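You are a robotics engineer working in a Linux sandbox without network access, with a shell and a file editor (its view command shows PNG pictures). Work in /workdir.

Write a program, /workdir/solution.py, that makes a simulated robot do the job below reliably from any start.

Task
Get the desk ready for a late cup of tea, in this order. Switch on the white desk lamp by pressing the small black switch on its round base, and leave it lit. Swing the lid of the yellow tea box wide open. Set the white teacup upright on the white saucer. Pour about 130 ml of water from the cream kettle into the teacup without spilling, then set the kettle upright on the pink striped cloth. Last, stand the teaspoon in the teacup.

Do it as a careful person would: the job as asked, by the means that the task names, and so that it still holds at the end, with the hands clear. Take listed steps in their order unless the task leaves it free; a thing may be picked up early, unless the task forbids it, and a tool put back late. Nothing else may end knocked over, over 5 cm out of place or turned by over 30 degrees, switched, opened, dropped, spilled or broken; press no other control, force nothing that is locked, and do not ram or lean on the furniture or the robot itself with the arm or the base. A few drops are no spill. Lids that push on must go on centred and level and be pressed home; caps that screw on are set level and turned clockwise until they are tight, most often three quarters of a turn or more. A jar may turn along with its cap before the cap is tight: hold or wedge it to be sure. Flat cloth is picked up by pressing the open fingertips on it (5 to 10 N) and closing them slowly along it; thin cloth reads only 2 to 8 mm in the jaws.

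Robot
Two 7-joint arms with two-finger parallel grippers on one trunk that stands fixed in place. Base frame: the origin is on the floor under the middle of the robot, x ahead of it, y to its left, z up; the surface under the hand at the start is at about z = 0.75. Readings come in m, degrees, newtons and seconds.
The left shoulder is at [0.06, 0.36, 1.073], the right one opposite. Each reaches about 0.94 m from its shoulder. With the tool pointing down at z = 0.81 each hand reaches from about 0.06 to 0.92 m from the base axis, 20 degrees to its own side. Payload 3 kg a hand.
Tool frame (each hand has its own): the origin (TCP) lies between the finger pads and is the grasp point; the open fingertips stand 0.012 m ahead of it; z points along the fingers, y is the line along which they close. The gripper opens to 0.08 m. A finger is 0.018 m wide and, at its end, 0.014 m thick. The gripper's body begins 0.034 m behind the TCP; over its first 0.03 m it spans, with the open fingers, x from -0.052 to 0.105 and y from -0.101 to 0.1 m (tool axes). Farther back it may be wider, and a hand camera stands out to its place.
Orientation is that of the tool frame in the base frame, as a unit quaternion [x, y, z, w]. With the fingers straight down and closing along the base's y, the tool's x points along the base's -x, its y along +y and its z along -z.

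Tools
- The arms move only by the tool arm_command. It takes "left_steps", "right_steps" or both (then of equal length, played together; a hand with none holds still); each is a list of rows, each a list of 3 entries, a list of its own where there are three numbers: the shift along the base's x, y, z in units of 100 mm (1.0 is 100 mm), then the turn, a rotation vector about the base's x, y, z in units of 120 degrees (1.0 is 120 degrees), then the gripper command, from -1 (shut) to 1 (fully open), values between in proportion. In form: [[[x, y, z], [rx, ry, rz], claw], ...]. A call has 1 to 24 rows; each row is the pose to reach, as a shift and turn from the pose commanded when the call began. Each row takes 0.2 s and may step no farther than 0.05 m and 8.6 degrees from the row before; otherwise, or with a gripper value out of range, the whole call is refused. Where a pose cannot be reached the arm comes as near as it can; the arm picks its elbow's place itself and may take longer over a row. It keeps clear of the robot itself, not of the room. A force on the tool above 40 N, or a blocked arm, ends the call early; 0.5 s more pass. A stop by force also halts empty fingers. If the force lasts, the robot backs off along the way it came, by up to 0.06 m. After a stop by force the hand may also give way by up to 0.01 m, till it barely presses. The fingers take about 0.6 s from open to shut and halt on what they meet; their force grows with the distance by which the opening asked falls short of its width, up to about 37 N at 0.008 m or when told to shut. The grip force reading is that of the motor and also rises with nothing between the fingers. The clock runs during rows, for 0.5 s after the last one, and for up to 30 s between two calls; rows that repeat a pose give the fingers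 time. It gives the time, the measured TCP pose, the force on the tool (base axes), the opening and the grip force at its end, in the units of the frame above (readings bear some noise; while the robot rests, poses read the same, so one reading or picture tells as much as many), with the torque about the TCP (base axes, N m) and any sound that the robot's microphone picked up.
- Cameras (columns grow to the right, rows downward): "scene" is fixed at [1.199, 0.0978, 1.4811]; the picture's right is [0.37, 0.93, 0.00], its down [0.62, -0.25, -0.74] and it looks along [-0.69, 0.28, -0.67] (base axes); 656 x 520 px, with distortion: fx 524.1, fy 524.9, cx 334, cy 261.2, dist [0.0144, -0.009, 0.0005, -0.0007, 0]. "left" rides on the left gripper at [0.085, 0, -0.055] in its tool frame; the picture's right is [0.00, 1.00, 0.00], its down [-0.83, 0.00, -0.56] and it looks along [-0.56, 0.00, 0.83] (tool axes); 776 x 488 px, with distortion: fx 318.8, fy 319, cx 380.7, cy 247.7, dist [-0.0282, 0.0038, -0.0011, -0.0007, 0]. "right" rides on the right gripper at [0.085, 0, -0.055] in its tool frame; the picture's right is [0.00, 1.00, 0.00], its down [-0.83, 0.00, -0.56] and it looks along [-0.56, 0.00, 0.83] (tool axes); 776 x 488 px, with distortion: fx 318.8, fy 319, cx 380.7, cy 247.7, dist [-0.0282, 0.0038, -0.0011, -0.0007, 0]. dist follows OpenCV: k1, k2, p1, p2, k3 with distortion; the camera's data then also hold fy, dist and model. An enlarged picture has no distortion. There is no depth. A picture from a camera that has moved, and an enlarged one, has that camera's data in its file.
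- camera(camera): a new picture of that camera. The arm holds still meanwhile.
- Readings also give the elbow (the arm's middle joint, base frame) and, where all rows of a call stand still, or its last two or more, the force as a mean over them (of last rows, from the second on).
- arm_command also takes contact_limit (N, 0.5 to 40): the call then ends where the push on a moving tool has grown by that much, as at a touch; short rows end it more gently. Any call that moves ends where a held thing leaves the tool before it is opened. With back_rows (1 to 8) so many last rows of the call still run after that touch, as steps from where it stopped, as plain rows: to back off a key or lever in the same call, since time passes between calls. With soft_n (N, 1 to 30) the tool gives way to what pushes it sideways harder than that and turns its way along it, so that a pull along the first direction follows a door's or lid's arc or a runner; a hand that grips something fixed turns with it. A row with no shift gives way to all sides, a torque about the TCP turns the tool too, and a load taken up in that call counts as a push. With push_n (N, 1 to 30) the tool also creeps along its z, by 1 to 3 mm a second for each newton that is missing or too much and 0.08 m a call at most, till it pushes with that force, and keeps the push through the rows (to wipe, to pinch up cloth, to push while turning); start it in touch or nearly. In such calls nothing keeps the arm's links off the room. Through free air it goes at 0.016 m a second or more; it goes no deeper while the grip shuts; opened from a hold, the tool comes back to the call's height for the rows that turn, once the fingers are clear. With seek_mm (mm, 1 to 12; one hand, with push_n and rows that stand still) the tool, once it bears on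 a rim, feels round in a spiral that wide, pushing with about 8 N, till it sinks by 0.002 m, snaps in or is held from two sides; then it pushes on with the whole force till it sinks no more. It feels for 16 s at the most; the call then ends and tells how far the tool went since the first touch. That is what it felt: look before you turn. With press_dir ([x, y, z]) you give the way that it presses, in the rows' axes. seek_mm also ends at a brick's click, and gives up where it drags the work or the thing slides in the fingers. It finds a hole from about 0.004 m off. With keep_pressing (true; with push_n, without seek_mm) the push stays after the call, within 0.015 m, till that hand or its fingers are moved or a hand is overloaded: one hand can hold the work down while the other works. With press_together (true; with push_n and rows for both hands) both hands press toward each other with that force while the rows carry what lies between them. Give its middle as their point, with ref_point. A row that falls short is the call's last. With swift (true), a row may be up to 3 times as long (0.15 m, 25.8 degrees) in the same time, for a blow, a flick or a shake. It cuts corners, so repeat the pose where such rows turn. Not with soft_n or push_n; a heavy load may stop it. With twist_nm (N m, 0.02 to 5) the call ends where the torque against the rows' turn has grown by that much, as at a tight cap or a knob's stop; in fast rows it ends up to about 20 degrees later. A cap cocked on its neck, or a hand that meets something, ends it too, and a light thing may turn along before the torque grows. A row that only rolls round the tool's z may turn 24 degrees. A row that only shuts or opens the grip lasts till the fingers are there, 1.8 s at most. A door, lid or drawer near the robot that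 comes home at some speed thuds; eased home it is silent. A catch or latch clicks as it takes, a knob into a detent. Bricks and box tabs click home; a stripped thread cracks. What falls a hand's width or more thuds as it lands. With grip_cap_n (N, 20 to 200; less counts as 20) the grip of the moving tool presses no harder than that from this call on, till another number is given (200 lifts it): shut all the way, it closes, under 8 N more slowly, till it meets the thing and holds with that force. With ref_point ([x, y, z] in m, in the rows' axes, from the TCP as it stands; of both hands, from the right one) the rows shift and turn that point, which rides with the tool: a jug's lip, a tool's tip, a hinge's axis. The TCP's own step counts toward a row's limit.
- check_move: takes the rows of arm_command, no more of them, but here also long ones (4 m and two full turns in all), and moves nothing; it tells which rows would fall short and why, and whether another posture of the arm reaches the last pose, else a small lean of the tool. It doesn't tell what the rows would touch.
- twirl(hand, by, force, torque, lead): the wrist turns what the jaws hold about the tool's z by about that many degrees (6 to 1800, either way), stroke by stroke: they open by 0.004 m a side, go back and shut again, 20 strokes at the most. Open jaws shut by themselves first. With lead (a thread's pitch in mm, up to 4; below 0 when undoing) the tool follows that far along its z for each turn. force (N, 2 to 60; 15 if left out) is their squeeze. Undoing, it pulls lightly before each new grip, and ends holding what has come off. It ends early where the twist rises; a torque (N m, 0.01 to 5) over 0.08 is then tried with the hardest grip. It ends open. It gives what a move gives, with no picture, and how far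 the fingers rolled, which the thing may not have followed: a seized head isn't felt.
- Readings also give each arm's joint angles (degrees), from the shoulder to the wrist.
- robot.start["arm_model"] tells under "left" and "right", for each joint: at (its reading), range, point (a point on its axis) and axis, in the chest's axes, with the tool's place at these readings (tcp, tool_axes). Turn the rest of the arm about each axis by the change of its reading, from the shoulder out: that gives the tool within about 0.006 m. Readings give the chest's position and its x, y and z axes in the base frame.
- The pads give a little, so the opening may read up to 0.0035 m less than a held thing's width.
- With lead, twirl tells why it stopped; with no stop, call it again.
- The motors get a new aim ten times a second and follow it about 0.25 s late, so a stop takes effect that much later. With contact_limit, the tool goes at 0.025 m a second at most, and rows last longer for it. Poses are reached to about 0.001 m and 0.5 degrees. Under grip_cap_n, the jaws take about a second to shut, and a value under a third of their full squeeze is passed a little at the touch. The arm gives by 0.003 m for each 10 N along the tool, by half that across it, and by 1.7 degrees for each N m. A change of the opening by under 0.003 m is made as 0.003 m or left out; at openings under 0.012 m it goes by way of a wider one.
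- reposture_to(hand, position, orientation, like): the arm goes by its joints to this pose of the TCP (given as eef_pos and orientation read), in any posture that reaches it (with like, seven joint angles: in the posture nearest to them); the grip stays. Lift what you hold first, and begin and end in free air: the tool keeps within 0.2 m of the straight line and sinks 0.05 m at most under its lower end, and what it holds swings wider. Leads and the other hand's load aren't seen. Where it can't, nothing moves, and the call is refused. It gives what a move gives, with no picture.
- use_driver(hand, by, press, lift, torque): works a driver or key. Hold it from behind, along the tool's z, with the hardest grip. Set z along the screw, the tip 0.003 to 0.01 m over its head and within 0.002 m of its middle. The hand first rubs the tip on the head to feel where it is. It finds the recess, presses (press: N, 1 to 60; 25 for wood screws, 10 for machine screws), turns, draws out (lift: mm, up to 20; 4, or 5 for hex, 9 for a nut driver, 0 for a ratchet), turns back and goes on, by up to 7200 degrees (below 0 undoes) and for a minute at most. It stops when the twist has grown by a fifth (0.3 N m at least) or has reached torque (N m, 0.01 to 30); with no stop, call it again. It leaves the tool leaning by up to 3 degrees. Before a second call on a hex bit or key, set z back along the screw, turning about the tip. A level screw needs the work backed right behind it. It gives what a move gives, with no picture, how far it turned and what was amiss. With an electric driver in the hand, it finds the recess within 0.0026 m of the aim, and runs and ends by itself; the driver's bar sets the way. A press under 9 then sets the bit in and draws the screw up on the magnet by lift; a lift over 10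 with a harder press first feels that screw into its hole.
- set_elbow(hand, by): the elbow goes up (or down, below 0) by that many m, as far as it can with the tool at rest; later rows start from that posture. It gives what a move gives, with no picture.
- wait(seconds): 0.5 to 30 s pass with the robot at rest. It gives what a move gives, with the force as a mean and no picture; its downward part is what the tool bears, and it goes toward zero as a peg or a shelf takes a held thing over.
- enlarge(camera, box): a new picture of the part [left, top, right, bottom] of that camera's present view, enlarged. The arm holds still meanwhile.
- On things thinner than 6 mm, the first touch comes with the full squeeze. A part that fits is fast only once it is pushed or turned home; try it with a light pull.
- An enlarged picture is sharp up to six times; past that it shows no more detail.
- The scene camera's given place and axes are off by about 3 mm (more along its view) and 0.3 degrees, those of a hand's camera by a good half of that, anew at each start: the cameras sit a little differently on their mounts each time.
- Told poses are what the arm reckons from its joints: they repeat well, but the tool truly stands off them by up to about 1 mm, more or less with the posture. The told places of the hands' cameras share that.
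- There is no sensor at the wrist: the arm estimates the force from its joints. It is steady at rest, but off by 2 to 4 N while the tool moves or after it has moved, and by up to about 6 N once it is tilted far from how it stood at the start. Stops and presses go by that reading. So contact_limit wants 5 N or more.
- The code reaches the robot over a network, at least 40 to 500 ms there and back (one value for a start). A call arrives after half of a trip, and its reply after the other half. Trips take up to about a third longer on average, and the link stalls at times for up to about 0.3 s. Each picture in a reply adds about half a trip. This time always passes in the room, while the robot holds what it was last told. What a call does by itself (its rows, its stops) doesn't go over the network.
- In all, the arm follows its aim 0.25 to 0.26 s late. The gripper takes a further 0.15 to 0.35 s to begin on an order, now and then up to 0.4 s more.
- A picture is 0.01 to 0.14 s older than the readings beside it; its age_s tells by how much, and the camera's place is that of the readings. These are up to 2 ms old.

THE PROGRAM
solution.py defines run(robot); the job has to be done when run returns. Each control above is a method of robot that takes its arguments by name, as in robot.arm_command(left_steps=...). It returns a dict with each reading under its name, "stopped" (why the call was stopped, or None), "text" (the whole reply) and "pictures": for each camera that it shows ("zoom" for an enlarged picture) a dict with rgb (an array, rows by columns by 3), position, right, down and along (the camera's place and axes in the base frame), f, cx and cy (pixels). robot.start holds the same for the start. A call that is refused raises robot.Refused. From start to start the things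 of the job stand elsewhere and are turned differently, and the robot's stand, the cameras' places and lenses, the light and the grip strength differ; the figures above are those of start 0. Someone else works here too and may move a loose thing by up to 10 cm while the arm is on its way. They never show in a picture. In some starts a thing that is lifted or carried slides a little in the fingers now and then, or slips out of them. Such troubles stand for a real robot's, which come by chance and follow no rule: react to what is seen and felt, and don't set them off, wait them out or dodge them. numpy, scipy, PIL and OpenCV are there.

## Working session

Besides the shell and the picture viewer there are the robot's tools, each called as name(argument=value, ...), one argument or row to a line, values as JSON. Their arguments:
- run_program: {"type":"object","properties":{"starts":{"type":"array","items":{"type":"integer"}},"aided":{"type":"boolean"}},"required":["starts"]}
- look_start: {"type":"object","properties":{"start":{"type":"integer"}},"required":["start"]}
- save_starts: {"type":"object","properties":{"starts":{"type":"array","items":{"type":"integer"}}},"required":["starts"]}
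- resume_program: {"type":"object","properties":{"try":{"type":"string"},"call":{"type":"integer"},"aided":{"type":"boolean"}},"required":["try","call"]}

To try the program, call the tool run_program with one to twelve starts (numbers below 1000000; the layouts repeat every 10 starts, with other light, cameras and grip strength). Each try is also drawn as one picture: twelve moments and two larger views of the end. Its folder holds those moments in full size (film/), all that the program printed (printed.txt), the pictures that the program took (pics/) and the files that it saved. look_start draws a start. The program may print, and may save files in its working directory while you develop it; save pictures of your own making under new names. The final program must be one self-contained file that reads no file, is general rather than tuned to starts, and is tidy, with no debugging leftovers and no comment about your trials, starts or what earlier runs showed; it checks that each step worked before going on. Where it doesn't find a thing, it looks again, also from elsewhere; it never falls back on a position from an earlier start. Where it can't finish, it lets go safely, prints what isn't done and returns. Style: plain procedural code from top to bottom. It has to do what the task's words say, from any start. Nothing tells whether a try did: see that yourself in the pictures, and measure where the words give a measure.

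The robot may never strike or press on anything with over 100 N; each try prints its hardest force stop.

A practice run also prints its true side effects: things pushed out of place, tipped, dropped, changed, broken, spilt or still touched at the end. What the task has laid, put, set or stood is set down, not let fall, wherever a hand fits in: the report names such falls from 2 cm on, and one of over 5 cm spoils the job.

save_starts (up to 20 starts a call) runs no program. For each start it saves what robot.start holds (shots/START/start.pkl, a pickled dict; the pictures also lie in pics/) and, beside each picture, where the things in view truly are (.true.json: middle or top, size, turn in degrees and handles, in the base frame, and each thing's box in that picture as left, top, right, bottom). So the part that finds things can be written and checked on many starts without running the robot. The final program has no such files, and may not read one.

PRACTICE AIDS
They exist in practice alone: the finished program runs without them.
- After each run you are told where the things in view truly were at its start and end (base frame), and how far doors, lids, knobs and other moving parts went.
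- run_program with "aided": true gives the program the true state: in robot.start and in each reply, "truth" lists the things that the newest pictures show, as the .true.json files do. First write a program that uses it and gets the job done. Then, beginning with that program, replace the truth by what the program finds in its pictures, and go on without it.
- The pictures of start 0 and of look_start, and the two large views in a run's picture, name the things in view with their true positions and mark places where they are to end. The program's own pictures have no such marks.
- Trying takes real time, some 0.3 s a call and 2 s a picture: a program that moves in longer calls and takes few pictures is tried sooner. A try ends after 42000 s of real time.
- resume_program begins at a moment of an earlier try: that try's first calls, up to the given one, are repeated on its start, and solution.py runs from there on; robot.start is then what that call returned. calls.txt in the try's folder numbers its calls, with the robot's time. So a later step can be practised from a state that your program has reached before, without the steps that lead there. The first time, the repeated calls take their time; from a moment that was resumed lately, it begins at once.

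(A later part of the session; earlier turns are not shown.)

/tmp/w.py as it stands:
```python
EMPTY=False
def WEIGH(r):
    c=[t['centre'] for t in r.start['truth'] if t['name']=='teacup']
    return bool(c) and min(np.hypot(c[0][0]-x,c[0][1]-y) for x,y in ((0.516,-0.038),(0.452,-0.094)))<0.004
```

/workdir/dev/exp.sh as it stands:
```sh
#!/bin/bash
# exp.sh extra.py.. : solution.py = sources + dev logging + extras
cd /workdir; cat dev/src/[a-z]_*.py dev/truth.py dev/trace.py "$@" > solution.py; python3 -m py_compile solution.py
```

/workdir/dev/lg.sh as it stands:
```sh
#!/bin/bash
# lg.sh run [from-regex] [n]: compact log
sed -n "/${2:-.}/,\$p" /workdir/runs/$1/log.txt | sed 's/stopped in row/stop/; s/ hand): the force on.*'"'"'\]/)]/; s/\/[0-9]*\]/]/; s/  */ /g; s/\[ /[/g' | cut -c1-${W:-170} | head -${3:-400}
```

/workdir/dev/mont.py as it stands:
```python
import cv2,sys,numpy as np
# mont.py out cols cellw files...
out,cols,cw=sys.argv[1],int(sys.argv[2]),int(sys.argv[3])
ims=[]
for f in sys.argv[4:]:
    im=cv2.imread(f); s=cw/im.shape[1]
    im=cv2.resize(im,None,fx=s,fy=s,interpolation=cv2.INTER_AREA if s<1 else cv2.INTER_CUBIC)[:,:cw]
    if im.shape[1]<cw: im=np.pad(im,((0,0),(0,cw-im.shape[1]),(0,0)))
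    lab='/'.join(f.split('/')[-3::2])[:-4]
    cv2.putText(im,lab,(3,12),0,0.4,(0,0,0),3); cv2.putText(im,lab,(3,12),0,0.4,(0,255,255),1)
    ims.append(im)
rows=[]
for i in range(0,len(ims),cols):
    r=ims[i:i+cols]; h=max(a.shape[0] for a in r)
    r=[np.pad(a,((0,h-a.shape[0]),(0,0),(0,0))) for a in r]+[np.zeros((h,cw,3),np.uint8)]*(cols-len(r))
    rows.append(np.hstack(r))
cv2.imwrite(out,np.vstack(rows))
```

run_program(
  starts=[50,51,52,53,54,55,56,57,58,59],
  aided=true,
)

```text
start 50: the program ran to its end; ended at 527 s after 246 calls; force stops 0; side effects: none; picture: runs/039_start50/film.png
truly, at the start (base frame, m): desk lamp switch middle [0.749, 0.585, 0.772], slid to -0.0 (shut 0.0, open 0.002); tea box lid middle [0.544, 0.445, 0.8], turned to -0.0 degrees (shut 0.0, open 115.0); teacup middle [0.436, 0.391, 0.781], turned 140.0 degrees; saucer middle [0.608, 0.269, 0.76], turned -45.0 degrees; kettle middle [0.373, 0.168, 0.848], turned 121.0 degrees; dish cloth middle [0.643, 0.007, 0.753], its own corners [[0.535, 0.008, 0.751], [0.539, 0.003, 0.753], [0.542, 0.006, 0.754], [0.543, 0.011, 0.756]], 27% lying open; teaspoon middle [0.778, 0.176, 0.757], turned 59.0 degrees; kettle lid middle [0.387, 0.144, 0.949], turned to -0.0 degrees (shut 0.0, open 82.0); tea box middle [0.544, 0.446, 0.774], turned -45.0 degrees; kettle switch middle [0.444, 0.238, 0.772], turned to -0.0 degrees (shut 0.0, open 14.0)
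truly, at the end (base frame, m): desk lamp switch middle [0.749, 0.585, 0.772], slid to -0.0 (shut 0.0, open 0.002); tea box lid middle [0.581, 0.482, 0.83], turned to 106.4 degrees (shut 0.0, open 115.0); teacup middle [0.599, 0.277, 0.787], turned 140.0 degrees; saucer middle [0.608, 0.269, 0.76], turned -45.0 degrees; kettle middle [0.652, -0.027, 0.852], turned -75.0 degrees; dish cloth middle [0.641, 0.014, 0.752], its own corners [[0.533, 0.012, 0.751], [0.537, 0.007, 0.753], [0.539, 0.011, 0.755], [0.54, 0.016, 0.757]], 26% lying open; teaspoon middle [0.592, 0.241, 0.81], turned 61.0 degrees
truly, parts that move: desk lamp switch slides from 0 (shut) to 2 (open) mm: -0 at the start, -0 to 2 on the way, -0 at the end; tea box lid turns from 0 (shut) to 115 (open) degrees: -0 at the start, -0 to 106.4 on the way, 106.4 at the end; kettle lid turns from 0 (shut) to 82 (open) degrees: -0 at the start, -0 to -0 on the way, -0 at the end; kettle switch turns from 0 (shut) to 14 (open) degrees: -0 at the start, -0 to -0 on the way, 0 at the end; scale power key slides from 0 (shut) to 2 (open) mm: -0 at the start, -0 to -0 on the way, -0 at the end; left desk drawer slides from 0 (shut) to 320 (open) mm: 0 at the start, 0 to 0 on the way, 0 at the end; scale tare key slides from 0 (shut) to 2 (open) mm: -0 at the start, -0 to -0 on the way, -0 at the end; exercise book cover turns from 180 (shut) to 0 (open) degrees: 0 at the start, 0 to 0 on the way, 0 at the end
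The desk is ready; the cup holds about 124 ml.

start 51: the program ran to its end; ended at 487 s after 238 calls; force stops 0; side effects: none; picture: runs/039_start51/film.png
truly, at the start (base frame, m): desk lamp switch middle [0.893, -0.216, 0.772], slid to -0.0 (shut 0.0, open 0.002); tea box lid middle [0.649, -0.17, 0.8], turned to -0.0 degrees (shut 0.0, open 115.0); teacup middle [0.412, -0.163, 0.781], turned -86.0 degrees; saucer middle [0.57, -0.34, 0.76], turned -90.0 degrees; kettle middle [0.359, -0.367, 0.848], turned 177.0 degrees; dish cloth middle [0.41, -0.55, 0.753], its own corners [[0.334, -0.473, 0.751], [0.333, -0.48, 0.753], [0.337, -0.479, 0.754], [0.341, -0.476, 0.756]], 27% lying open; teaspoon middle [0.616, -0.496, 0.757], turned -8.0 degrees; kettle lid middle [0.387, -0.369, 0.949], turned to -0.0 degrees (shut 0.0, open 82.0); scale power key middle [0.588, -0.604, 0.766], slid to -0.0 (shut 0.0, open 0.002); kettle switch middle [0.34, -0.27, 0.772], turned to -0.0 degrees (shut 0.0, open 14.0); scale tare key middle [0.573, -0.715, 0.766], slid to -0.0 (shut 0.0, open 0.002); tea box middle [0.65, -0.17, 0.774], turned -90.0 degrees; desk scale middle [0.656, -0.67, 0.759], turned -98.0 degrees; game console middle [0.74, -0.36, 0.767], turned -90.0 degrees
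truly, at the end (base frame, m): desk lamp switch middle [0.893, -0.216, 0.772], slid to -0.0 (shut 0.0, open 0.002); tea box lid middle [0.698, -0.17, 0.829], turned to 112.2 degrees (shut 0.0, open 115.0); teacup middle [0.572, -0.35, 0.787], turned -85.0 degrees; saucer middle [0.57, -0.34, 0.76], turned -90.0 degrees; kettle middle [0.388, -0.533, 0.852], turned 143.0 degrees; dish cloth middle [0.41, -0.549, 0.752], its own corners [[0.333, -0.473, 0.751], [0.332, -0.48, 0.753], [0.336, -0.479, 0.755], [0.34, -0.477, 0.758]], 27% lying open; teaspoon middle [0.549, -0.313, 0.812], turned -36.0 degrees; kettle lid middle [0.41, -0.551, 0.953], turned to -0.0 degrees (shut 0.0, open 82.0)
truly, parts that move: desk lamp switch slides from 0 (shut) to 2 (open) mm: -0 at the start, -0 to 1.6 on the way, -0 at the end; tea box lid turns from 0 (shut) to 115 (open) degrees: -0 at the start, -0 to 112.2 on the way, 112.2 at the end; kettle lid turns from 0 (shut) to 82 (open) degrees: -0 at the start, -0 to -0 on the way, -0 at the end; scale power key slides from 0 (shut) to 2 (open) mm: -0 at the start, -0 to -0 on the way, -0 at the end; kettle switch turns from 0 (shut) to 14 (open) degrees: -0 at the start, -0 to -0 on the way, 0 at the end; scale tare key slides from 0 (shut) to 2 (open) mm: -0 at the start, -0 to -0 on the way, -0 at the end
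The desk is ready; the cup holds about 132 ml.

start 52: the program ran to its end; ended at 459 s after 216 calls; force stops 0; side effects: none; picture: runs/039_start52/film.png
truly, at the start (base frame, m): desk lamp switch middle [0.893, -0.167, 0.772], slid to -0.0 (shut 0.0, open 0.002); tea box lid middle [0.649, -0.12, 0.8], turned to -0.0 degrees (shut 0.0, open 115.0); teacup middle [0.485, -0.103, 0.781], turned 21.0 degrees; saucer middle [0.57, -0.29, 0.76], turned -90.0 degrees; kettle middle [0.391, -0.29, 0.848], turned 0.0 degrees; dish cloth middle [0.41, -0.5, 0.753], its own corners [[0.334, -0.423, 0.751], [0.333, -0.43, 0.753], [0.337, -0.429, 0.754], [0.341, -0.426, 0.756]], 27% lying open; teaspoon middle [0.6, -0.44, 0.757], turned 90.0 degrees; kettle lid middle [0.363, -0.29, 0.949], turned to -0.0 degrees (shut 0.0, open 82.0); kettle switch middle [0.415, -0.387, 0.772], turned to -0.0 degrees (shut 0.0, open 14.0); tea box middle [0.65, -0.12, 0.774], turned -90.0 degrees
truly, at the end (base frame, m): desk lamp switch middle [0.893, -0.167, 0.772], slid to -0.0 (shut 0.0, open 0.002); tea box lid middle [0.702, -0.12, 0.83], turned to 106.1 degrees (shut 0.0, open 115.0); teacup middle [0.582, -0.286, 0.787], turned 23.0 degrees; saucer middle [0.57, -0.29, 0.76], turned -90.0 degrees; kettle middle [0.394, -0.528, 0.852], turned -125.0 degrees; dish cloth middle [0.411, -0.496, 0.752], its own corners [[0.334, -0.421, 0.751], [0.333, -0.427, 0.753], [0.337, -0.426, 0.754], [0.341, -0.424, 0.757]], 26% lying open; teaspoon middle [0.561, -0.321, 0.811], turned 78.0 degrees
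truly, parts that move: desk lamp switch slides from 0 (shut) to 2 (open) mm: -0 at the start, -0 to 2 on the way, -0 at the end; tea box lid turns from 0 (shut) to 115 (open) degrees: -0 at the start, -0 to 106.1 on the way, 106.1 at the end; kettle lid turns from 0 (shut) to 82 (open) degrees: -0 at the start, -0 to -0 on the way, -0 at the end; kettle switch turns from 0 (shut) to 14 (open) degrees: -0 at the start, -0 to -0 on the way, 0 at the end; scale power key slides from 0 (shut) to 2 (open) mm: -0 at the start, -0 to -0 on the way, -0 at the end; scale tare key slides from 0 (shut) to 2 (open) mm: -0 at the start, -0 to -0 on the way, -0 at the end
The desk is ready; the cup holds about 141 ml.

start 53: the program ran to its end; ended at 585 s after 256 calls; force stops 0; side effects: none; picture: runs/039_start53/film.png
truly, at the start (base frame, m): desk lamp switch middle [0.943, -0.217, 0.772], slid to -0.0 (shut 0.0, open 0.002); tea box lid middle [0.699, -0.17, 0.8], turned to -0.0 degrees (shut 0.0, open 115.0); teacup middle [0.333, -0.147, 0.781], turned 69.0 degrees; saucer middle [0.62, -0.34, 0.76], turned -90.0 degrees; kettle middle [0.441, -0.34, 0.848], turned 0.0 degrees; dish cloth middle [0.46, -0.55, 0.753], its own corners [[0.384, -0.473, 0.751], [0.383, -0.48, 0.753], [0.387, -0.479, 0.754], [0.391, -0.476, 0.756]], 27% lying open; teaspoon middle [0.618, -0.494, 0.757], turned 32.0 degrees; kettle lid middle [0.413, -0.34, 0.949], turned to -0.0 degrees (shut 0.0, open 82.0); tea box middle [0.7, -0.17, 0.774], turned -90.0 degrees; kettle switch middle [0.465, -0.437, 0.772], turned to -0.0 degrees (shut 0.0, open 14.0); desk lamp middle [0.94, -0.131, 0.978], turned -145.0 degrees
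truly, at the end (base frame, m): desk lamp switch middle [0.943, -0.217, 0.772], slid to -0.0 (shut 0.0, open 0.002); tea box lid middle [0.749, -0.17, 0.829], turned to 111.6 degrees (shut 0.0, open 115.0); teacup middle [0.617, -0.328, 0.787], turned 109.0 degrees; saucer middle [0.62, -0.34, 0.76], turned -90.0 degrees; kettle middle [0.438, -0.532, 0.852], turned 141.0 degrees; dish cloth middle [0.458, -0.549, 0.752], its own corners [[0.382, -0.473, 0.751], [0.381, -0.48, 0.753], [0.385, -0.479, 0.755], [0.389, -0.476, 0.757]], 26% lying open; teaspoon middle [0.636, -0.367, 0.811], turned 120.0 degrees
truly, parts that move: desk lamp switch slides from 0 (shut) to 2 (open) mm: -0 at the start, -0 to 1.6 on the way, -0 at the end; tea box lid turns from 0 (shut) to 115 (open) degrees: -0 at the start, -0 to 111.6 on the way, 111.6 at the end; kettle lid turns from 0 (shut) to 82 (open) degrees: -0 at the start, -0 to -0 on the way, -0 at the end; kettle switch turns from 0 (shut) to 14 (open) degrees: -0 at the start, -0 to -0 on the way, 0 at the end; left desk drawer slides from 0 (shut) to 320 (open) mm: 0 at the start, 0 to 0 on the way, 0 at the end; scale power key slides from 0 (shut) to 2 (open) mm: -0 at the start, -0 to -0 on the way, -0 at the end; scale tare key slides from 0 (shut) to 2 (open) mm: -0 at the start, -0 to -0 on the way, -0 at the end
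The desk is ready; the cup holds about 131 ml.

start 54: the program ran to its end; ended at 541 s after 234 calls; force stops 0; side effects: none; picture: runs/039_start54/film.png
truly, at the start (base frame, m): desk lamp switch middle [0.893, -0.166, 0.772], slid to -0.0 (shut 0.0, open 0.002); tea box lid middle [0.649, -0.12, 0.8], turned to -0.0 degrees (shut 0.0, open 115.0); teacup middle [0.362, -0.096, 0.781], turned -161.0 degrees; saucer middle [0.57, -0.29, 0.76], turned -90.0 degrees; kettle middle [0.345, -0.289, 0.848], turned 21.0 degrees; dish cloth middle [0.41, -0.5, 0.753], its own corners [[0.334, -0.423, 0.751], [0.333, -0.43, 0.753], [0.337, -0.429, 0.754], [0.341, -0.426, 0.756]], 27% lying open; teaspoon middle [0.615, -0.468, 0.757], turned 6.0 degrees; kettle lid middle [0.319, -0.298, 0.949], turned to -0.0 degrees (shut 0.0, open 82.0); scale power key middle [0.588, -0.554, 0.766], slid to -0.0 (shut 0.0, open 0.002); kettle switch middle [0.402, -0.37, 0.772], turned to -0.0 degrees (shut 0.0, open 14.0); scale tare key middle [0.573, -0.665, 0.766], slid to -0.0 (shut 0.0, open 0.002); tea box middle [0.65, -0.12, 0.774], turned -90.0 degrees; desk scale middle [0.656, -0.62, 0.759], turned -98.0 degrees; desk lamp middle [0.89, -0.081, 0.978], turned -145.0 degrees; wallet middle [0.775, -0.45, 0.759], turned -78.0 degrees; game console middle [0.74, -0.31, 0.767], turned -90.0 degrees
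truly, at the end (base frame, m): desk lamp switch middle [0.893, -0.166, 0.772], slid to -0.0 (shut 0.0, open 0.002); tea box lid middle [0.699, -0.12, 0.829], turned to 111.6 degrees (shut 0.0, open 115.0); teacup middle [0.577, -0.296, 0.787], turned -75.0 degrees; saucer middle [0.57, -0.29, 0.76], turned -90.0 degrees; kettle middle [0.389, -0.481, 0.852], turned 143.0 degrees; dish cloth middle [0.41, -0.501, 0.752], its own corners [[0.333, -0.425, 0.751], [0.333, -0.431, 0.753], [0.337, -0.431, 0.756], [0.341, -0.428, 0.759]], 27% lying open; teaspoon middle [0.547, -0.265, 0.812], turned -23.0 degrees; kettle lid middle [0.411, -0.499, 0.953], turned to -0.0 degrees (shut 0.0, open 82.0)
truly, parts that move: desk lamp switch slides from 0 (shut) to 2 (open) mm: -0 at the start, -0 to 2 on the way, -0 at the end; tea box lid turns from 0 (shut) to 115 (open) degrees: -0 at the start, -0 to 111.6 on the way, 111.6 at the end; kettle lid turns from 0 (shut) to 82 (open) degrees: -0 at the start, -0 to -0 on the way, -0 at the end; scale power key slides from 0 (shut) to 2 (open) mm: -0 at the start, -0 to -0 on the way, -0 at the end; kettle switch turns from 0 (shut) to 14 (open) degrees: -0 at the start, -0 to -0 on the way, 0 at the end; scale tare key slides from 0 (shut) to 2 (open) mm: -0 at the start, -0 to -0 on the way, -0 at the end
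The desk is ready; the cup holds about 118 ml.

start 55: the program ran to its end; ended at 464 s after 227 calls; force stops 0; side effects: none; picture: runs/039_start55/film.png
truly, at the start (base frame, m): desk lamp switch middle [0.749, 0.585, 0.772], slid to -0.0 (shut 0.0, open 0.002); tea box lid middle [0.544, 0.445, 0.8], turned to -0.0 degrees (shut 0.0, open 115.0); teacup middle [0.319, 0.197, 0.781], turned -134.0 degrees; saucer middle [0.608, 0.269, 0.76], turned -45.0 degrees; kettle middle [0.482, 0.143, 0.848], turned 45.0 degrees; dish cloth middle [0.643, 0.007, 0.753], its own corners [[0.535, 0.008, 0.751], [0.539, 0.003, 0.753], [0.542, 0.006, 0.754], [0.543, 0.011, 0.756]], 27% lying open; teaspoon middle [0.768, 0.191, 0.757], turned 35.0 degrees; kettle lid middle [0.462, 0.123, 0.949], turned to -0.0 degrees (shut 0.0, open 82.0); kettle switch middle [0.567, 0.091, 0.772], turned to -0.0 degrees (shut 0.0, open 14.0); tea box middle [0.544, 0.446, 0.774], turned -45.0 degrees; desk lamp middle [0.686, 0.644, 0.978], turned -100.0 degrees; scale power key middle [0.808, 0.095, 0.766], slid to -0.0 (shut 0.0, open 0.002)
truly, at the end (base frame, m): desk lamp switch middle [0.749, 0.585, 0.772], slid to -0.0 (shut 0.0, open 0.002); tea box lid middle [0.579, 0.48, 0.829], turned to 113.1 degrees (shut 0.0, open 115.0); teacup middle [0.601, 0.279, 0.787], turned 142.0 degrees; saucer middle [0.608, 0.269, 0.76], turned -45.0 degrees; kettle middle [0.618, 0.016, 0.852], turned 159.0 degrees; dish cloth middle [0.643, 0.008, 0.752], its own corners [[0.535, 0.009, 0.751], [0.539, 0.003, 0.753], [0.542, 0.007, 0.755], [0.543, 0.012, 0.757]], 27% lying open; teaspoon middle [0.584, 0.254, 0.811], turned 36.0 degrees
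truly, parts that move: desk lamp switch slides from 0 (shut) to 2 (open) mm: -0 at the start, -0 to 1.7 on the way, -0 at the end; tea box lid turns from 0 (shut) to 115 (open) degrees: -0 at the start, -0 to 113.1 on the way, 113.1 at the end; kettle lid turns from 0 (shut) to 82 (open) degrees: -0 at the start, -0 to -0 on the way, -0 at the end; kettle switch turns from 0 (shut) to 14 (open) degrees: -0 at the start, -0 to -0 on the way, 0 at the end; scale power key slides from 0 (shut) to 2 (open) mm: -0 at the start, -0 to -0 on the way, -0 at the end; left desk drawer slides from 0 (shut) to 320 (open) mm: 0 at the start, 0 to 0 on the way, 0 at the end; scale tare key slides from 0 (shut) to 2 (open) mm: -0 at the start, -0 to -0 on the way, -0 at the end
The desk is ready; the cup holds about 124 ml.

start 56: the program ran to its end; ended at 496 s after 241 calls; force stops 0; side effects: scale power was changed; scale power was pressed out of turn; picture: runs/039_start56/film.png
truly, at the start (base frame, m): desk lamp switch middle [0.893, -0.166, 0.772], slid to -0.0 (shut 0.0, open 0.002); tea box lid middle [0.649, -0.12, 0.8], turned to -0.0 degrees (shut 0.0, open 115.0); teacup middle [0.452, -0.094, 0.781], turned -145.0 degrees; saucer middle [0.57, -0.29, 0.76], turned -90.0 degrees; kettle middle [0.391, -0.29, 0.848], turned 0.0 degrees; dish cloth middle [0.41, -0.5, 0.753], its own corners [[0.334, -0.423, 0.751], [0.333, -0.43, 0.753], [0.337, -0.429, 0.754], [0.341, -0.426, 0.756]], 27% lying open; teaspoon middle [0.615, -0.45, 0.757], turned -21.0 degrees; kettle lid middle [0.363, -0.289, 0.949], turned to -0.0 degrees (shut 0.0, open 82.0); tea box middle [0.65, -0.12, 0.774], turned -90.0 degrees; kettle switch middle [0.415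, -0.387, 0.772], turned to -0.0 degrees (shut 0.0, open 14.0); scale power key middle [0.588, -0.554, 0.766], slid to -0.0 (shut 0.0, open 0.002); desk lamp middle [0.89, -0.081, 0.978], turned -145.0 degrees; scale tare key middle [0.573, -0.665, 0.766], slid to -0.0 (shut 0.0, open 0.002); desk scale middle [0.656, -0.62, 0.759], turned -98.0 degrees; game console middle [0.74, -0.31, 0.767], turned -90.0 degrees
truly, at the end (base frame, m): desk lamp switch middle [0.893, -0.166, 0.772], slid to -0.0 (shut 0.0, open 0.002); tea box lid middle [0.701, -0.12, 0.829], turned to 108.9 degrees (shut 0.0, open 115.0); teacup middle [0.677, -0.611, 0.8], turned 93.0 degrees; saucer middle [0.57, -0.29, 0.76], turned -90.0 degrees; kettle middle [0.385, -0.514, 0.852], turned -166.0 degrees; dish cloth middle [0.406, -0.501, 0.752], its own corners [[0.33, -0.424, 0.751], [0.329, -0.431, 0.753], [0.333, -0.43, 0.754], [0.337, -0.427, 0.757]], 26% lying open; teaspoon middle [0.615, -0.45, 0.757], turned -21.0 degrees; kettle lid middle [0.412, -0.509, 0.953], turned to -0.0 degrees (shut 0.0, open 82.0)
truly, parts that move: desk lamp switch slides from 0 (shut) to 2 (open) mm: -0 at the start, -0 to 2 on the way, -0 at the end; tea box lid turns from 0 (shut) to 115 (open) degrees: -0 at the start, -0 to 108.9 on the way, 108.9 at the end; kettle lid turns from 0 (shut) to 82 (open) degrees: -0 at the start, -0 to -0 on the way, -0 at the end; kettle switch turns from 0 (shut) to 14 (open) degrees: -0 at the start, -0 to -0 on the way, 0 at the end; scale power key slides from 0 (shut) to 2 (open) mm: -0 at the start, -0 to 0.8 on the way, -0 at the end; scale tare key slides from 0 (shut) to 2 (open) mm: -0 at the start, -0 to -0 on the way, -0 at the end
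The desk is ready; the cup holds about 127 ml.

start 57: the program ran to its end; ended at 454 s after 238 calls; force stops 0; side effects: none; picture: runs/039_start57/film.png
truly, at the start (base frame, m): desk lamp switch middle [0.893, -0.167, 0.772], slid to -0.0 (shut 0.0, open 0.002); tea box lid middle [0.649, -0.12, 0.8], turned to -0.0 degrees (shut 0.0, open 115.0); teacup middle [0.382, -0.112, 0.781], turned -133.0 degrees; saucer middle [0.593, -0.262, 0.76], turned -180.0 degrees; kettle middle [0.322, -0.332, 0.848], turned 179.0 degrees; dish cloth middle [0.41, -0.5, 0.753], its own corners [[0.334, -0.423, 0.751], [0.333, -0.43, 0.753], [0.337, -0.429, 0.754], [0.341, -0.426, 0.756]], 27% lying open; teaspoon middle [0.568, -0.475, 0.757], turned 168.0 degrees; kettle lid middle [0.35, -0.333, 0.949], turned to -0.0 degrees (shut 0.0, open 82.0); scale power key middle [0.588, -0.554, 0.766], slid to -0.0 (shut 0.0, open 0.002); scale tare key middle [0.572, -0.665, 0.766], slid to -0.0 (shut 0.0, open 0.002); desk scale middle [0.655, -0.62, 0.759], turned -98.0 degrees; game console middle [0.74, -0.31, 0.767], turned -90.0 degrees; wallet middle [0.775, -0.45, 0.759], turned -78.0 degrees; kettle switch middle [0.3, -0.235, 0.772], turned to -0.0 degrees (shut 0.0, open 14.0); tea box middle [0.65, -0.12, 0.774], turned -90.0 degrees
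truly, at the end (base frame, m): desk lamp switch middle [0.893, -0.167, 0.772], slid to -0.0 (shut 0.0, open 0.002); tea box lid middle [0.698, -0.12, 0.829], turned to 112.9 degrees (shut 0.0, open 115.0); teacup middle [0.593, -0.274, 0.787], turned -95.0 degrees; saucer middle [0.593, -0.262, 0.76], turned -180.0 degrees; kettle middle [0.385, -0.481, 0.852], turned 144.0 degrees; dish cloth middle [0.41, -0.499, 0.752], its own corners [[0.333, -0.424, 0.751], [0.332, -0.431, 0.753], [0.336, -0.43, 0.755], [0.34, -0.427, 0.758]], 27% lying open; teaspoon middle [0.624, -0.271, 0.81], turned 164.0 degrees; kettle lid middle [0.407, -0.499, 0.953], turned to -0.0 degrees (shut 0.0, open 82.0)
truly, parts that move: desk lamp switch slides from 0 (shut) to 2 (open) mm: -0 at the start, -0 to 2 on the way, -0 at the end; tea box lid turns from 0 (shut) to 115 (open) degrees: -0 at the start, -0 to 112.9 on the way, 112.9 at the end; kettle lid turns from 0 (shut) to 82 (open) degrees: -0 at the start, -0 to -0 on the way, -0 at the end; scale power key slides from 0 (shut) to 2 (open) mm: -0 at the start, -0 to -0 on the way, -0 at the end; scale tare key slides from 0 (shut) to 2 (open) mm: -0 at the start, -0 to -0 on the way, -0 at the end; kettle switch turns from 0 (shut) to 14 (open) degrees: -0 at the start, -0 to -0 on the way, 0 at the end
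The desk is ready; the cup holds about 129 ml.

start 58: the program ran to its end; ended at 392 s after 215 calls; force stops 0; side effects: scale power was changed; scale power was pressed out of turn; picture: runs/039_start58/film.png
truly, at the start (base frame, m): desk lamp switch middle [0.893, -0.116, 0.772], slid to -0.0 (shut 0.0, open 0.002); tea box lid middle [0.649, -0.07, 0.8], turned to -0.0 degrees (shut 0.0, open 115.0); teacup middle [0.516, -0.038, 0.781], turned 2.0 degrees; saucer middle [0.57, -0.24, 0.76], turned -90.0 degrees; kettle middle [0.338, -0.106, 0.848], turned 80.0 degrees; dish cloth middle [0.41, -0.45, 0.753], its own corners [[0.334, -0.373, 0.751], [0.333, -0.38, 0.753], [0.337, -0.379, 0.754], [0.341, -0.376, 0.756]], 27% lying open; teaspoon middle [0.604, -0.439, 0.757], turned 170.0 degrees; kettle lid middle [0.333, -0.134, 0.949], turned to -0.0 degrees (shut 0.0, open 82.0); kettle switch middle [0.438, -0.099, 0.772], turned to -0.0 degrees (shut 0.0, open 14.0); scale power key middle [0.588, -0.504, 0.766], slid to -0.0 (shut 0.0, open 0.002); tea box middle [0.65, -0.07, 0.774], turned -90.0 degrees; desk scale middle [0.656, -0.57, 0.759], turned -98.0 degrees; scale tare key middle [0.573, -0.615, 0.766], slid to -0.0 (shut 0.0, open 0.002); game console middle [0.74, -0.26, 0.767], turned -90.0 degrees; wallet middle [0.775, -0.4, 0.759], turned -78.0 degrees
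truly, at the end (base frame, m): desk lamp switch middle [0.893, -0.116, 0.772], slid to -0.0 (shut 0.0, open 0.002); tea box lid middle [0.702, -0.07, 0.83], turned to 106.5 degrees (shut 0.0, open 115.0); teacup middle [0.69, -0.572, 0.8], turned 2.0 degrees; saucer middle [0.57, -0.24, 0.76], turned -90.0 degrees; kettle middle [0.389, -0.429, 0.852], turned 141.0 degrees; dish cloth middle [0.41, -0.45, 0.752], its own corners [[0.333, -0.373, 0.751], [0.332, -0.38, 0.753], [0.337, -0.379, 0.756], [0.341, -0.377, 0.759]], 27% lying open; teaspoon middle [0.604, -0.439, 0.757], turned 170.0 degrees
truly, parts that move: desk lamp switch slides from 0 (shut) to 2 (open) mm: -0 at the start, -0 to 2 on the way, -0 at the end; tea box lid turns from 0 (shut) to 115 (open) degrees: -0 at the start, -0 to 106.5 on the way, 106.5 at the end; kettle lid turns from 0 (shut) to 82 (open) degrees: -0 at the start, -0 to -0 on the way, -0 at the end; kettle switch turns from 0 (shut) to 14 (open) degrees: -0 at the start, -0 to -0 on the way, 0 at the end; scale power key slides from 0 (shut) to 2 (open) mm: -0 at the start, -0 to 0.5 on the way, -0 at the end; scale tare key slides from 0 (shut) to 2 (open) mm: -0 at the start, -0 to -0 on the way, -0 at the end; exercise book cover turns from 180 (shut) to 0 (open) degrees: 0 at the start, 0 to 0 on the way, 0 at the end
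The desk is ready; the cup holds about 122 ml.

start 59: the program ran to its end; ended at 663 s after 380 calls; force stops 0; side effects: none; picture: runs/039_start59/film.png
truly, at the start (base frame, m): desk lamp switch middle [0.893, -0.166, 0.772], slid to -0.0 (shut 0.0, open 0.002); tea box lid middle [0.649, -0.12, 0.8], turned to -0.0 degrees (shut 0.0, open 115.0); teacup middle [0.39, -0.129, 0.781], turned -96.0 degrees; saucer middle [0.57, -0.29, 0.76], turned -90.0 degrees; kettle middle [0.391, -0.29, 0.848], turned 0.0 degrees; dish cloth middle [0.41, -0.5, 0.753], its own corners [[0.334, -0.423, 0.751], [0.333, -0.43, 0.753], [0.337, -0.429, 0.754], [0.341, -0.426, 0.756]], 27% lying open; teaspoon middle [0.59, -0.411, 0.757], turned -5.0 degrees; kettle lid middle [0.363, -0.289, 0.949], turned to -0.0 degrees (shut 0.0, open 82.0); kettle switch middle [0.415, -0.387, 0.772], turned to -0.0 degrees (shut 0.0, open 14.0); scale power key middle [0.588, -0.554, 0.766], slid to -0.0 (shut 0.0, open 0.002); scale tare key middle [0.573, -0.665, 0.766], slid to -0.0 (shut 0.0, open 0.002); desk scale middle [0.656, -0.62, 0.759], turned -98.0 degrees; tea box middle [0.65, -0.12, 0.774], turned -90.0 degrees; wallet middle [0.775, -0.45, 0.759], turned -78.0 degrees; game console middle [0.74, -0.31, 0.767], turned -90.0 degrees; desk lamp middle [0.89, -0.081, 0.978], turned -145.0 degrees
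truly, at the end (base frame, m): desk lamp switch middle [0.893, -0.166, 0.772], slid to -0.0 (shut 0.0, open 0.002); tea box lid middle [0.699, -0.12, 0.829], turned to 111.5 degrees (shut 0.0, open 115.0); teacup middle [0.57, -0.3, 0.787], turned -100.0 degrees; saucer middle [0.57, -0.29, 0.76], turned -90.0 degrees; kettle middle [0.385, -0.519, 0.852], turned -147.0 degrees; dish cloth middle [0.413, -0.497, 0.752], its own corners [[0.338, -0.42, 0.751], [0.337, -0.427, 0.753], [0.341, -0.426, 0.755], [0.346, -0.423, 0.758]], 26% lying open; teaspoon middle [0.554, -0.314, 0.811], turned 55.0 degrees; kettle lid middle [0.409, -0.505, 0.953], turned to -0.0 degrees (shut 0.0, open 82.0)
truly, parts that move: desk lamp switch slides from 0 (shut) to 2 (open) mm: -0 at the start, -0 to 2 on the way, -0 at the end; tea box lid turns from 0 (shut) to 115 (open) degrees: -0 at the start, -0 to 111.5 on the way, 111.5 at the end; kettle lid turns from 0 (shut) to 82 (open) degrees: -0 at the start, -0 to -0 on the way, -0 at the end; kettle switch turns from 0 (shut) to 14 (open) degrees: -0 at the start, -0 to -0 on the way, 0 at the end; scale power key slides from 0 (shut) to 2 (open) mm: -0 at the start, -0 to -0 on the way, -0 at the end; scale tare key slides from 0 (shut) to 2 (open) mm: -0 at the start, -0 to -0 on the way, -0 at the end; left desk drawer slides from 0 (shut) to 320 (open) mm: 0 at the start, 0 to 0 on the way, 0 at the end
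Trouble while trying to stand the spoon in the cup: the spoon slipped off the pads.
Trouble while trying to stand the spoon in the cup: no way to get at the spoon.
Trouble while trying to stand the spoon in the cup: no way to get at the spoon.
Trouble while trying to stand the spoon in the cup: no way to get at the spoon.
Not done: stand the spoon in the cup.
```

```bash
cd /workdir
bash dev/lg.sh 039 "POUR|FINAL|LEVEL|SCALE|PRINT|MISS|SLIPPED|SEEK|NO FRAME" 40; for s in 56 58; do ls runs/039_start$s/pics | grep zoom.png | tail -6; done
```

```text
245_zoom.png
247_zoom.png
267_zoom.png
269_zoom.png
271_zoom.png
272_zoom.png
217_zoom.png
219_zoom.png
239_zoom.png
241_zoom.png
243_zoom.png
244_zoom.pngsed: can't read /workdir/runs/039/log.txt: No such file or directory
```

```bash
cd /workdir && cat dev/lg.sh; for s in 50 51 52 53 54 55 56 57 58 59; do echo == $s; grep -E "POUR|FINAL|LEVEL|PRINT|MISS|SLIPPED|SEEK|NO FRAME|watcher" runs/039_start$s/log.txt | cut -c1-420; done; python3 dev/mont.py view/a.png 4 400 runs/039_start56/pics/{245,267,269,272}_zoom.png runs/039_start58/pics/{217,239,241,244}_zoom.png
```

```text
#!/bin/bash
# lg.sh run [from-regex] [n]: compact log
sed -n "/${2:-.}/,\$p" /workdir/runs/$1/log.txt | sed 's/stopped in row/stop/; s/ hand): the force on.*'"'"'\]/)]/; s/\/[0-9]*\]/]/; s/  */ /g; s/\[ /[/g' | cut -c1-${W:-170} | head -${3:-400}
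== 50
[220/553] POUR THE WATER
[292/696]   watcher scene dist 0.99 el 58 cup [-3  1  0] scene shift [[-2, 1], [-3, 2], [-2, -1], [-1, -3]]
[339/2643]   POUR 0:0.0/0 0:0.0/0 7:52.8/0 8:56.5/0 12:59.0/0 13:62.0/0 15:63.8/0 16:65.7/0 19:66.7/0 20:67.7/0 22:68.6/0 24:69.5/0 26:71.0/0 28:72.0/0 29:73.0/22 31:73.4/21 33:73.8/29 35:75.2/69 36:75.2/78 38:75.2/119 41:64.0/107 43:74.9/130 46:63.7/124
[520/3062] PRINT The desk is ready; the cup holds about 124 ml.
[520/3069] FINAL ml 129
== 51
[192/497] POUR THE WATER
[296/693]   watcher scene dist 1.05 el 60 cup [ 1 -2  2] scene shift [[-3, 2], [-4, 4], [1, 4], [-2, 5], [-1, 6]]
[347/2792]   POUR 0:0.0/0 0:0.0/0 7:52.7/0 9:56.0/0 12:59.3/0 13:62.1/0 15:64.2/0 17:65.5/0 19:66.6/0 21:67.5/0 23:68.5/0 24:69.7/0 27:70.5/0 28:71.6/0 30:72.6/0 32:73.9/13 34:73.4/32 36:74.9/51 37:75.0/68 39:75.0/86 40:75.0/96 42:75.0/111 44:75.0/114 45:74.3/111 47:75.7/112 48:76.3/124 52:64.1/132
[479/3135] PRINT The desk is ready; the cup holds about 132 ml.
[479/3142] FINAL ml 134
== 52
[190/484] POUR THE WATER
[270/647]   watcher left dist 0.30 el 52 cup [2 0 1] scene shift [[4, -2], [4, -2], [5, -2], [3, -5]]
[319/2756]   POUR 0:0.0/0 0:0.0/0 3:52.7/0 5:55.9/0 8:59.6/0 10:62.2/0 12:64.0/0 13:65.7/0 16:67.6/0 18:68.3/0 20:69.3/0 22:70.5/0 24:71.6/0 26:72.9/0 28:73.9/16 30:74.9/22 33:73.8/39 35:75.0/73 37:75.4/98 39:74.8/110 42:63.5/115 44:74.4/127 46:76.2/134 50:63.6/141
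[452/3073] PRINT The desk is ready; the cup holds about 141 ml.
[452/3080] FINAL ml 140
== 53
[225/545] POUR THE WATER
[297/685]   watcher scene dist 1.03 el 56 cup [-1  2  5] scene shift [[3, 4], [4, 5], [11, 4], [7, 5]]
[352/2901]   POUR 0:0.0/0 0:0.0/0 7:53.0/0 9:55.7/0 12:59.4/0 13:62.6/0 15:64.4/0 17:65.8/0 20:66.5/0 22:67.5/0 24:68.6/0 25:69.3/0 28:70.2/0 30:70.9/0 32:72.3/0 34:72.8/0 36:74.1/15 38:75.5/54 40:75.3/74 42:75.3/94 44:75.3/99 46:75.3/101 48:75.7/103 49:76.6/111 51:76.5/124 54:65.3/131
[577/3372] PRINT The desk is ready; the cup holds about 131 ml.
[577/3379] FINAL ml 140
== 54
[209/504] POUR THE WATER
[322/721]   watcher scene dist 1.05 el 58 cup [2 0 0] scene shift [[3, -3], [3, 0], [5, -2], [3, 0]]
[385/3042]   POUR 0:0.0/0 0:0.0/0 9:52.9/0 12:55.7/0 15:58.7/0 17:61.3/0 19:63.4/0 21:65.2/0 24:66.3/0 26:67.2/0 28:68.2/0 30:69.6/0 33:69.7/0 35:70.9/0 38:71.3/0 40:73.0/0 43:73.6/26 45:74.6/52 47:75.4/73 49:74.7/89 51:74.7/96 53:75.2/102 55:75.1/106 57:75.6/108 59:76.4/122 63:63.9/118
[533/3379] PRINT The desk is ready; the cup holds about 118 ml.
[533/3385] FINAL ml 127
== 55
[200/482] POUR THE WATER
[268/629]   watcher scene dist 1.02 el 52 cup [-1  3  2] scene shift [[-1, 2], [1, 1], [5, 1], [2, 2]]
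[318/2658]   POUR 0:0.0/0 0:0.0/0 7:53.0/0 9:56.2/0 12:58.3/0 13:61.0/0 15:63.3/0 17:64.9/0 19:66.0/0 21:67.3/0 23:68.0/0 25:69.5/0 28:70.4/0 29:71.4/0 31:72.2/0 33:73.0/0 35:74.4/27 37:75.2/53 39:75.4/70 40:75.2/86 42:75.1/95 44:75.0/93 45:76.2/108 47:76.1/119 50:64.1/124
[456/3010] PRINT The desk is ready; the cup holds about 124 ml.
[456/3018] FINAL ml 127
== 56
[90/260]   SEEK lamp False
[236/512] POUR THE WATER
[312/664]   watcher left dist 0.30 el 52 cup [ 0 -1 -1] scene shift [[-2, -4], [2, -11], [3, -12], [3, -11]]
[360/2773]   POUR 0:0.0/0 0:0.0/0 3:52.6/0 5:55.8/0 7:59.0/0 10:61.5/0 12:63.4/0 13:64.9/0 16:66.5/0 18:67.5/0 21:68.6/0 22:69.4/0 25:71.3/0 26:72.4/0 28:73.1/0 30:74.3/7 32:73.6/14 34:74.6/34 35:75.6/66 37:75.6/83 39:75.4/98 40:75.4/99 42:75.5/107 43:75.8/111 45:75.7/126 48:64.0/127
[408/2960] PRINT The desk is ready; the cup holds about 127 ml.
[408/2965] FINAL ml 122
[493/3152] LEVEL on scale [123, 124]
== 57
[186/475] POUR THE WATER
[282/668]   watcher scene dist 1.04 el 60 cup [ 0 -3  0] scene shift [[-1, 4], [-1, 6], [1, 2], [1, 5]]
[327/2664]   POUR 0:0.0/0 0:0.0/0 6:52.5/0 8:56.0/0 10:59.1/0 11:61.9/0 12:64.0/0 14:65.7/0 16:66.4/0 17:67.5/0 18:68.5/0 20:69.9/0 22:70.7/0 23:71.7/0 24:72.7/0 26:73.7/31 28:73.7/33 29:74.1/44 30:74.9/60 32:75.4/75 34:76.2/98 35:75.5/104 37:75.5/111 38:75.8/116 39:75.8/112 40:75.7/119 42:76.7/122 44:64.8/129
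[447/3022] PRINT The desk is ready; the cup holds about 129 ml.
[447/3028] FINAL ml 139
== 58
[174/432] POUR THE WATER
[232/565]   watcher scene dist 1.03 el 55 cup [ 2  0 -1] scene shift [[2, 3], [2, 3], [3, 2], [1, 1]]
[270/2215]   POUR 0:0.0/0 0:0.0/0 5:52.4/0 6:56.0/0 8:58.9/0 9:61.2/0 10:63.5/0 12:64.9/0 14:67.1/0 15:68.2/0 16:68.8/0 18:69.6/0 20:71.0/0 21:72.3/0 22:72.7/0 23:73.9/0 25:75.7/24 26:76.3/49 28:76.4/60 29:76.4/68 31:76.5/80 32:77.5/87 34:77.6/106 35:78.2/119 38:66.0/122
[315/2470] PRINT The desk is ready; the cup holds about 122 ml.
[315/2475] FINAL ml 121
[390/2633] LEVEL on scale [115, 127]
== 59
[215/570] POUR THE WATER
[276/697]   watcher scene dist 1.02 el 55 cup [0 1 1] scene shift [[2, -2], [3, -2], [4, -2], [3, -1]]
[311/2316]   POUR 0:0.0/0 0:0.0/0 5:52.7/0 6:56.2/0 8:58.8/0 10:62.4/0 11:64.0/0 12:65.6/0 14:67.7/0 15:68.6/0 16:69.9/0 17:70.7/0 19:72.2/0 20:73.2/0 22:74.4/0 23:75.4/21 24:73.9/54 26:73.9/56 27:73.7/74 28:74.6/75 30:75.9/82 31:77.1/105 32:76.7/114 35:65.1/122
[448/2765] PRINT Trouble while trying to stand the spoon in the cup: the spoon slipped off the pads.
[480/2843]   SEEK spoon True
[496/2868]   close spoon MISS [-122  278  -66] m 0.08 s 1.00
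[553/2958]   SEEK spoon False
[565/2975]   close spoon MISS [-122  278  -66] m 0.09 s 1.00
[594/3028]   SEEK spoon True
[594/3028] PRINT Trouble while trying to stand the spoon in the cup: no way to get at the spoon.
[618/3067]   SEEK spoon True
[618/3071] PRINT Trouble while trying to stand the spoon in the cup: no way to get at the spoon.
[654/3128]   SEEK spoon True
[654/3134] PRINT Trouble while trying to stand the spoon in the cup: no way to get at the spoon.
[654/3144] PRINT Not done: stand the spoon in the cup.
[654/3149] FINAL ml 139
```

View /workdir/view/a.png

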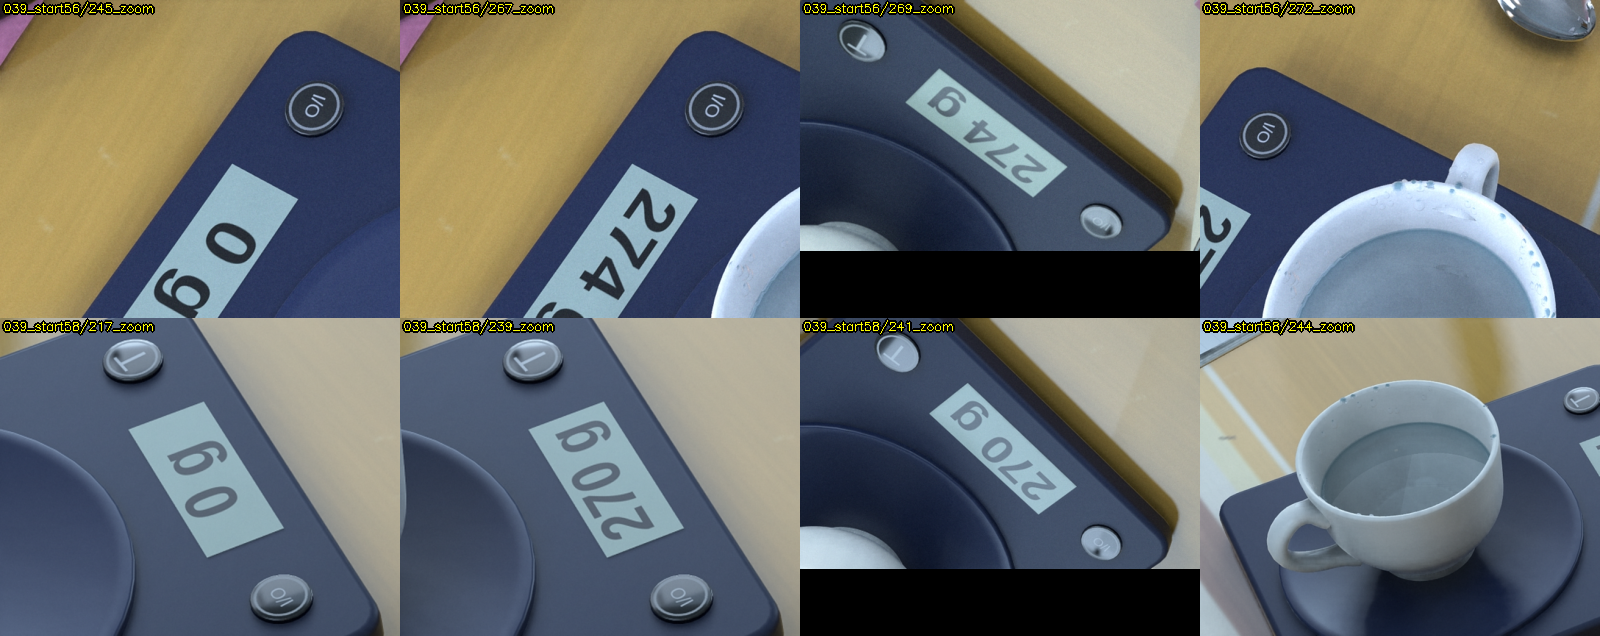

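```bash
cd /workdir && bash dev/lg.sh 039_start59 "STAND THE SPOON" 40; grep -n "" runs/039_start59/calls.txt | sed -n '205,262p' | cut -c1-220; printf 'EMPTY=True\nWEIGH=lambda r: True\n' > /tmp/w.py; bash dev/exp.sh dev/weigh.py /tmp/w.py
```

```text
[352] STAND THE SPOON IN THE CUP
[352] zoom [1. -0.] 1.30 -> 1.24 s 1.51
[352] zoom [1. -0.] 1.31 -> 1.22 s 1.52
[352] zoom [116. -6.] 0.50 -> 0.37 s 2.00
[352] zoom [425. 370.] 0.50 -> 0.42 s 1.99
[352] plan get at the spoon right ease 0.62 cost 0.99 nudge -20
[371] close spoon [0 2 -1] m 1.25 s 0.76
[374] close spoon [0 1 -1] m 1.35 s 0.65
[381] grasp ['stop 23 (right)] F [-0.9 0.7 -0.7] off [2. -1. 4.]
[383] grasped spoon w 0.0021
[396] lower ['stop 9 (right)] F [0.4 -1.1 -2.3] off [0. -0. 5.]
[401] close spoon [0 2 2] m 1.07 s 0.68
[406] plan get at the spoon left ease 1.00 cost 0.53 nudge 0
[417] close spoon [1 1 2] m 0.77 s 1.00
[420] close spoon [-3 0 2] m 0.69 s 1.00
[428] grasp ['stop 2 (left)] F [2. 1. 2.9] off [0. 0. 4.]
[430] grasped spoon w 0.0063
[432] plan bring the spoon to the cup left ease 0.72 cost 0.30
[448] PRINT Trouble while trying to stand the spoon in the cup: the spoon slipped off the pads.
[461] locate spoon False [-32 -9 9] m 0.13 s 1.09
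[461] STAND THE SPOON IN THE CUP
[461] zoom [152. -101.] 0.50 -> 0.35 s 2.00
[461] zoom [471. 264.] 0.49 -> 0.43 s 1.57
[461] zoom [-62. 50.] 0.09 -> 0.11 s 1.77
[461] zoom [-86. 5.] 0.07 -> 0.05 s 1.85
[461] locate spoon thorough False [-32 -9 9] m 0.43 s 1.57
[474] zoom [-122. 278.] 0.56 -> 0.56 s 0.42
[474] zoom [109. -42.] 0.14 -> 0.18 s 0.98
[474] zoom [-56. 48.] 0.15 -> 0.09 s 0.95
[474] zoom [25. -47.] 0.15 -> 0.16 s 1.00
[474] locate spoon thorough True [-122 278 -66] m 0.56 s 0.42
[480] SEEK spoon True
[480] plan get at the spoon right ease 1.00 cost 0.49 nudge 0
[496] close spoon MISS [-122 278 -66] m 0.08 s 1.00
[504] locate spoon False [-122 278 -66] m 0.09 s 1.18
[504] zoom [152. -100.] 0.53 -> 0.34 s 2.00
[504] zoom [461. 274.] 0.54 -> 0.43 s 1.57
[504] zoom [-59. 40.] 0.13 -> 0.08 s 1.51
[504] zoom [-86. 5.] 0.06 -> 0.06 s 1.85
[504] locate spoon thorough False [-122 278 -66] m 0.43 s 1.57
205:205 396.1 s arm_command
206:206 398.1 s arm_command
207:207 401.4 s arm_command
208:208 401.5 s camera
209:209 404.0 s reposture_to
210:210 406.5 s reposture_to
211:211 409.3 s arm_command
212:212 411.5 s reposture_to
213:213 414.3 s reposture_to
214:214 416.6 s reposture_to
215:215 416.7 s camera
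216:216 420.1 s arm_command
217:217 420.2 s camera
218:218 426.7 s arm_command
219:219 427.7 s arm_command
220:220 428.7 s arm_command
221:221 430.5 s arm_command
222:222 432.1 s arm_command
223:223 432.1 s camera
224:224 432.5 s camera
225:225 432.8 s camera
226:226 440.4 s arm_command
227:227 442.8 s arm_command
228:228 445.2 s arm_command
229:229 447.6 s arm_command
230:230 449.6 s arm_command
231:231 452.2 s arm_command
232:232 454.4 s reposture_to
233:233 457.2 s reposture_to
234:234 460.7 s reposture_to
235:235 460.8 s camera
236:236 461.1 s camera
237:237 461.5 s camera
238:238 468.0 s enlarge
239:239 468.3 s enlarge
240:240 468.8 s enlarge
241:241 469.1 s enlarge
242:242 469.5 s enlarge
243:243 469.8 s enlarge
244:244 470.3 s enlarge
245:245 470.6 s enlarge
246:246 474.0 s reposture_to
247:247 474.1 s camera
248:248 475.5 s enlarge
249:249 475.9 s enlarge
250:250 476.3 s enlarge
251:251 476.6 s enlarge
252:252 479.7 s reposture_to
253:253 489.4 s arm_command
254:254 491.4 s reposture_to
255:255 493.6 s reposture_to
256:256 495.6 s reposture_to
257:257 495.6 s camera
258:258 499.2 s reposture_to
259:259 501.4 s reposture_to
260:260 503.5 s reposture_to
261:261 503.6 s camera
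262:262 503.9 s camera
```

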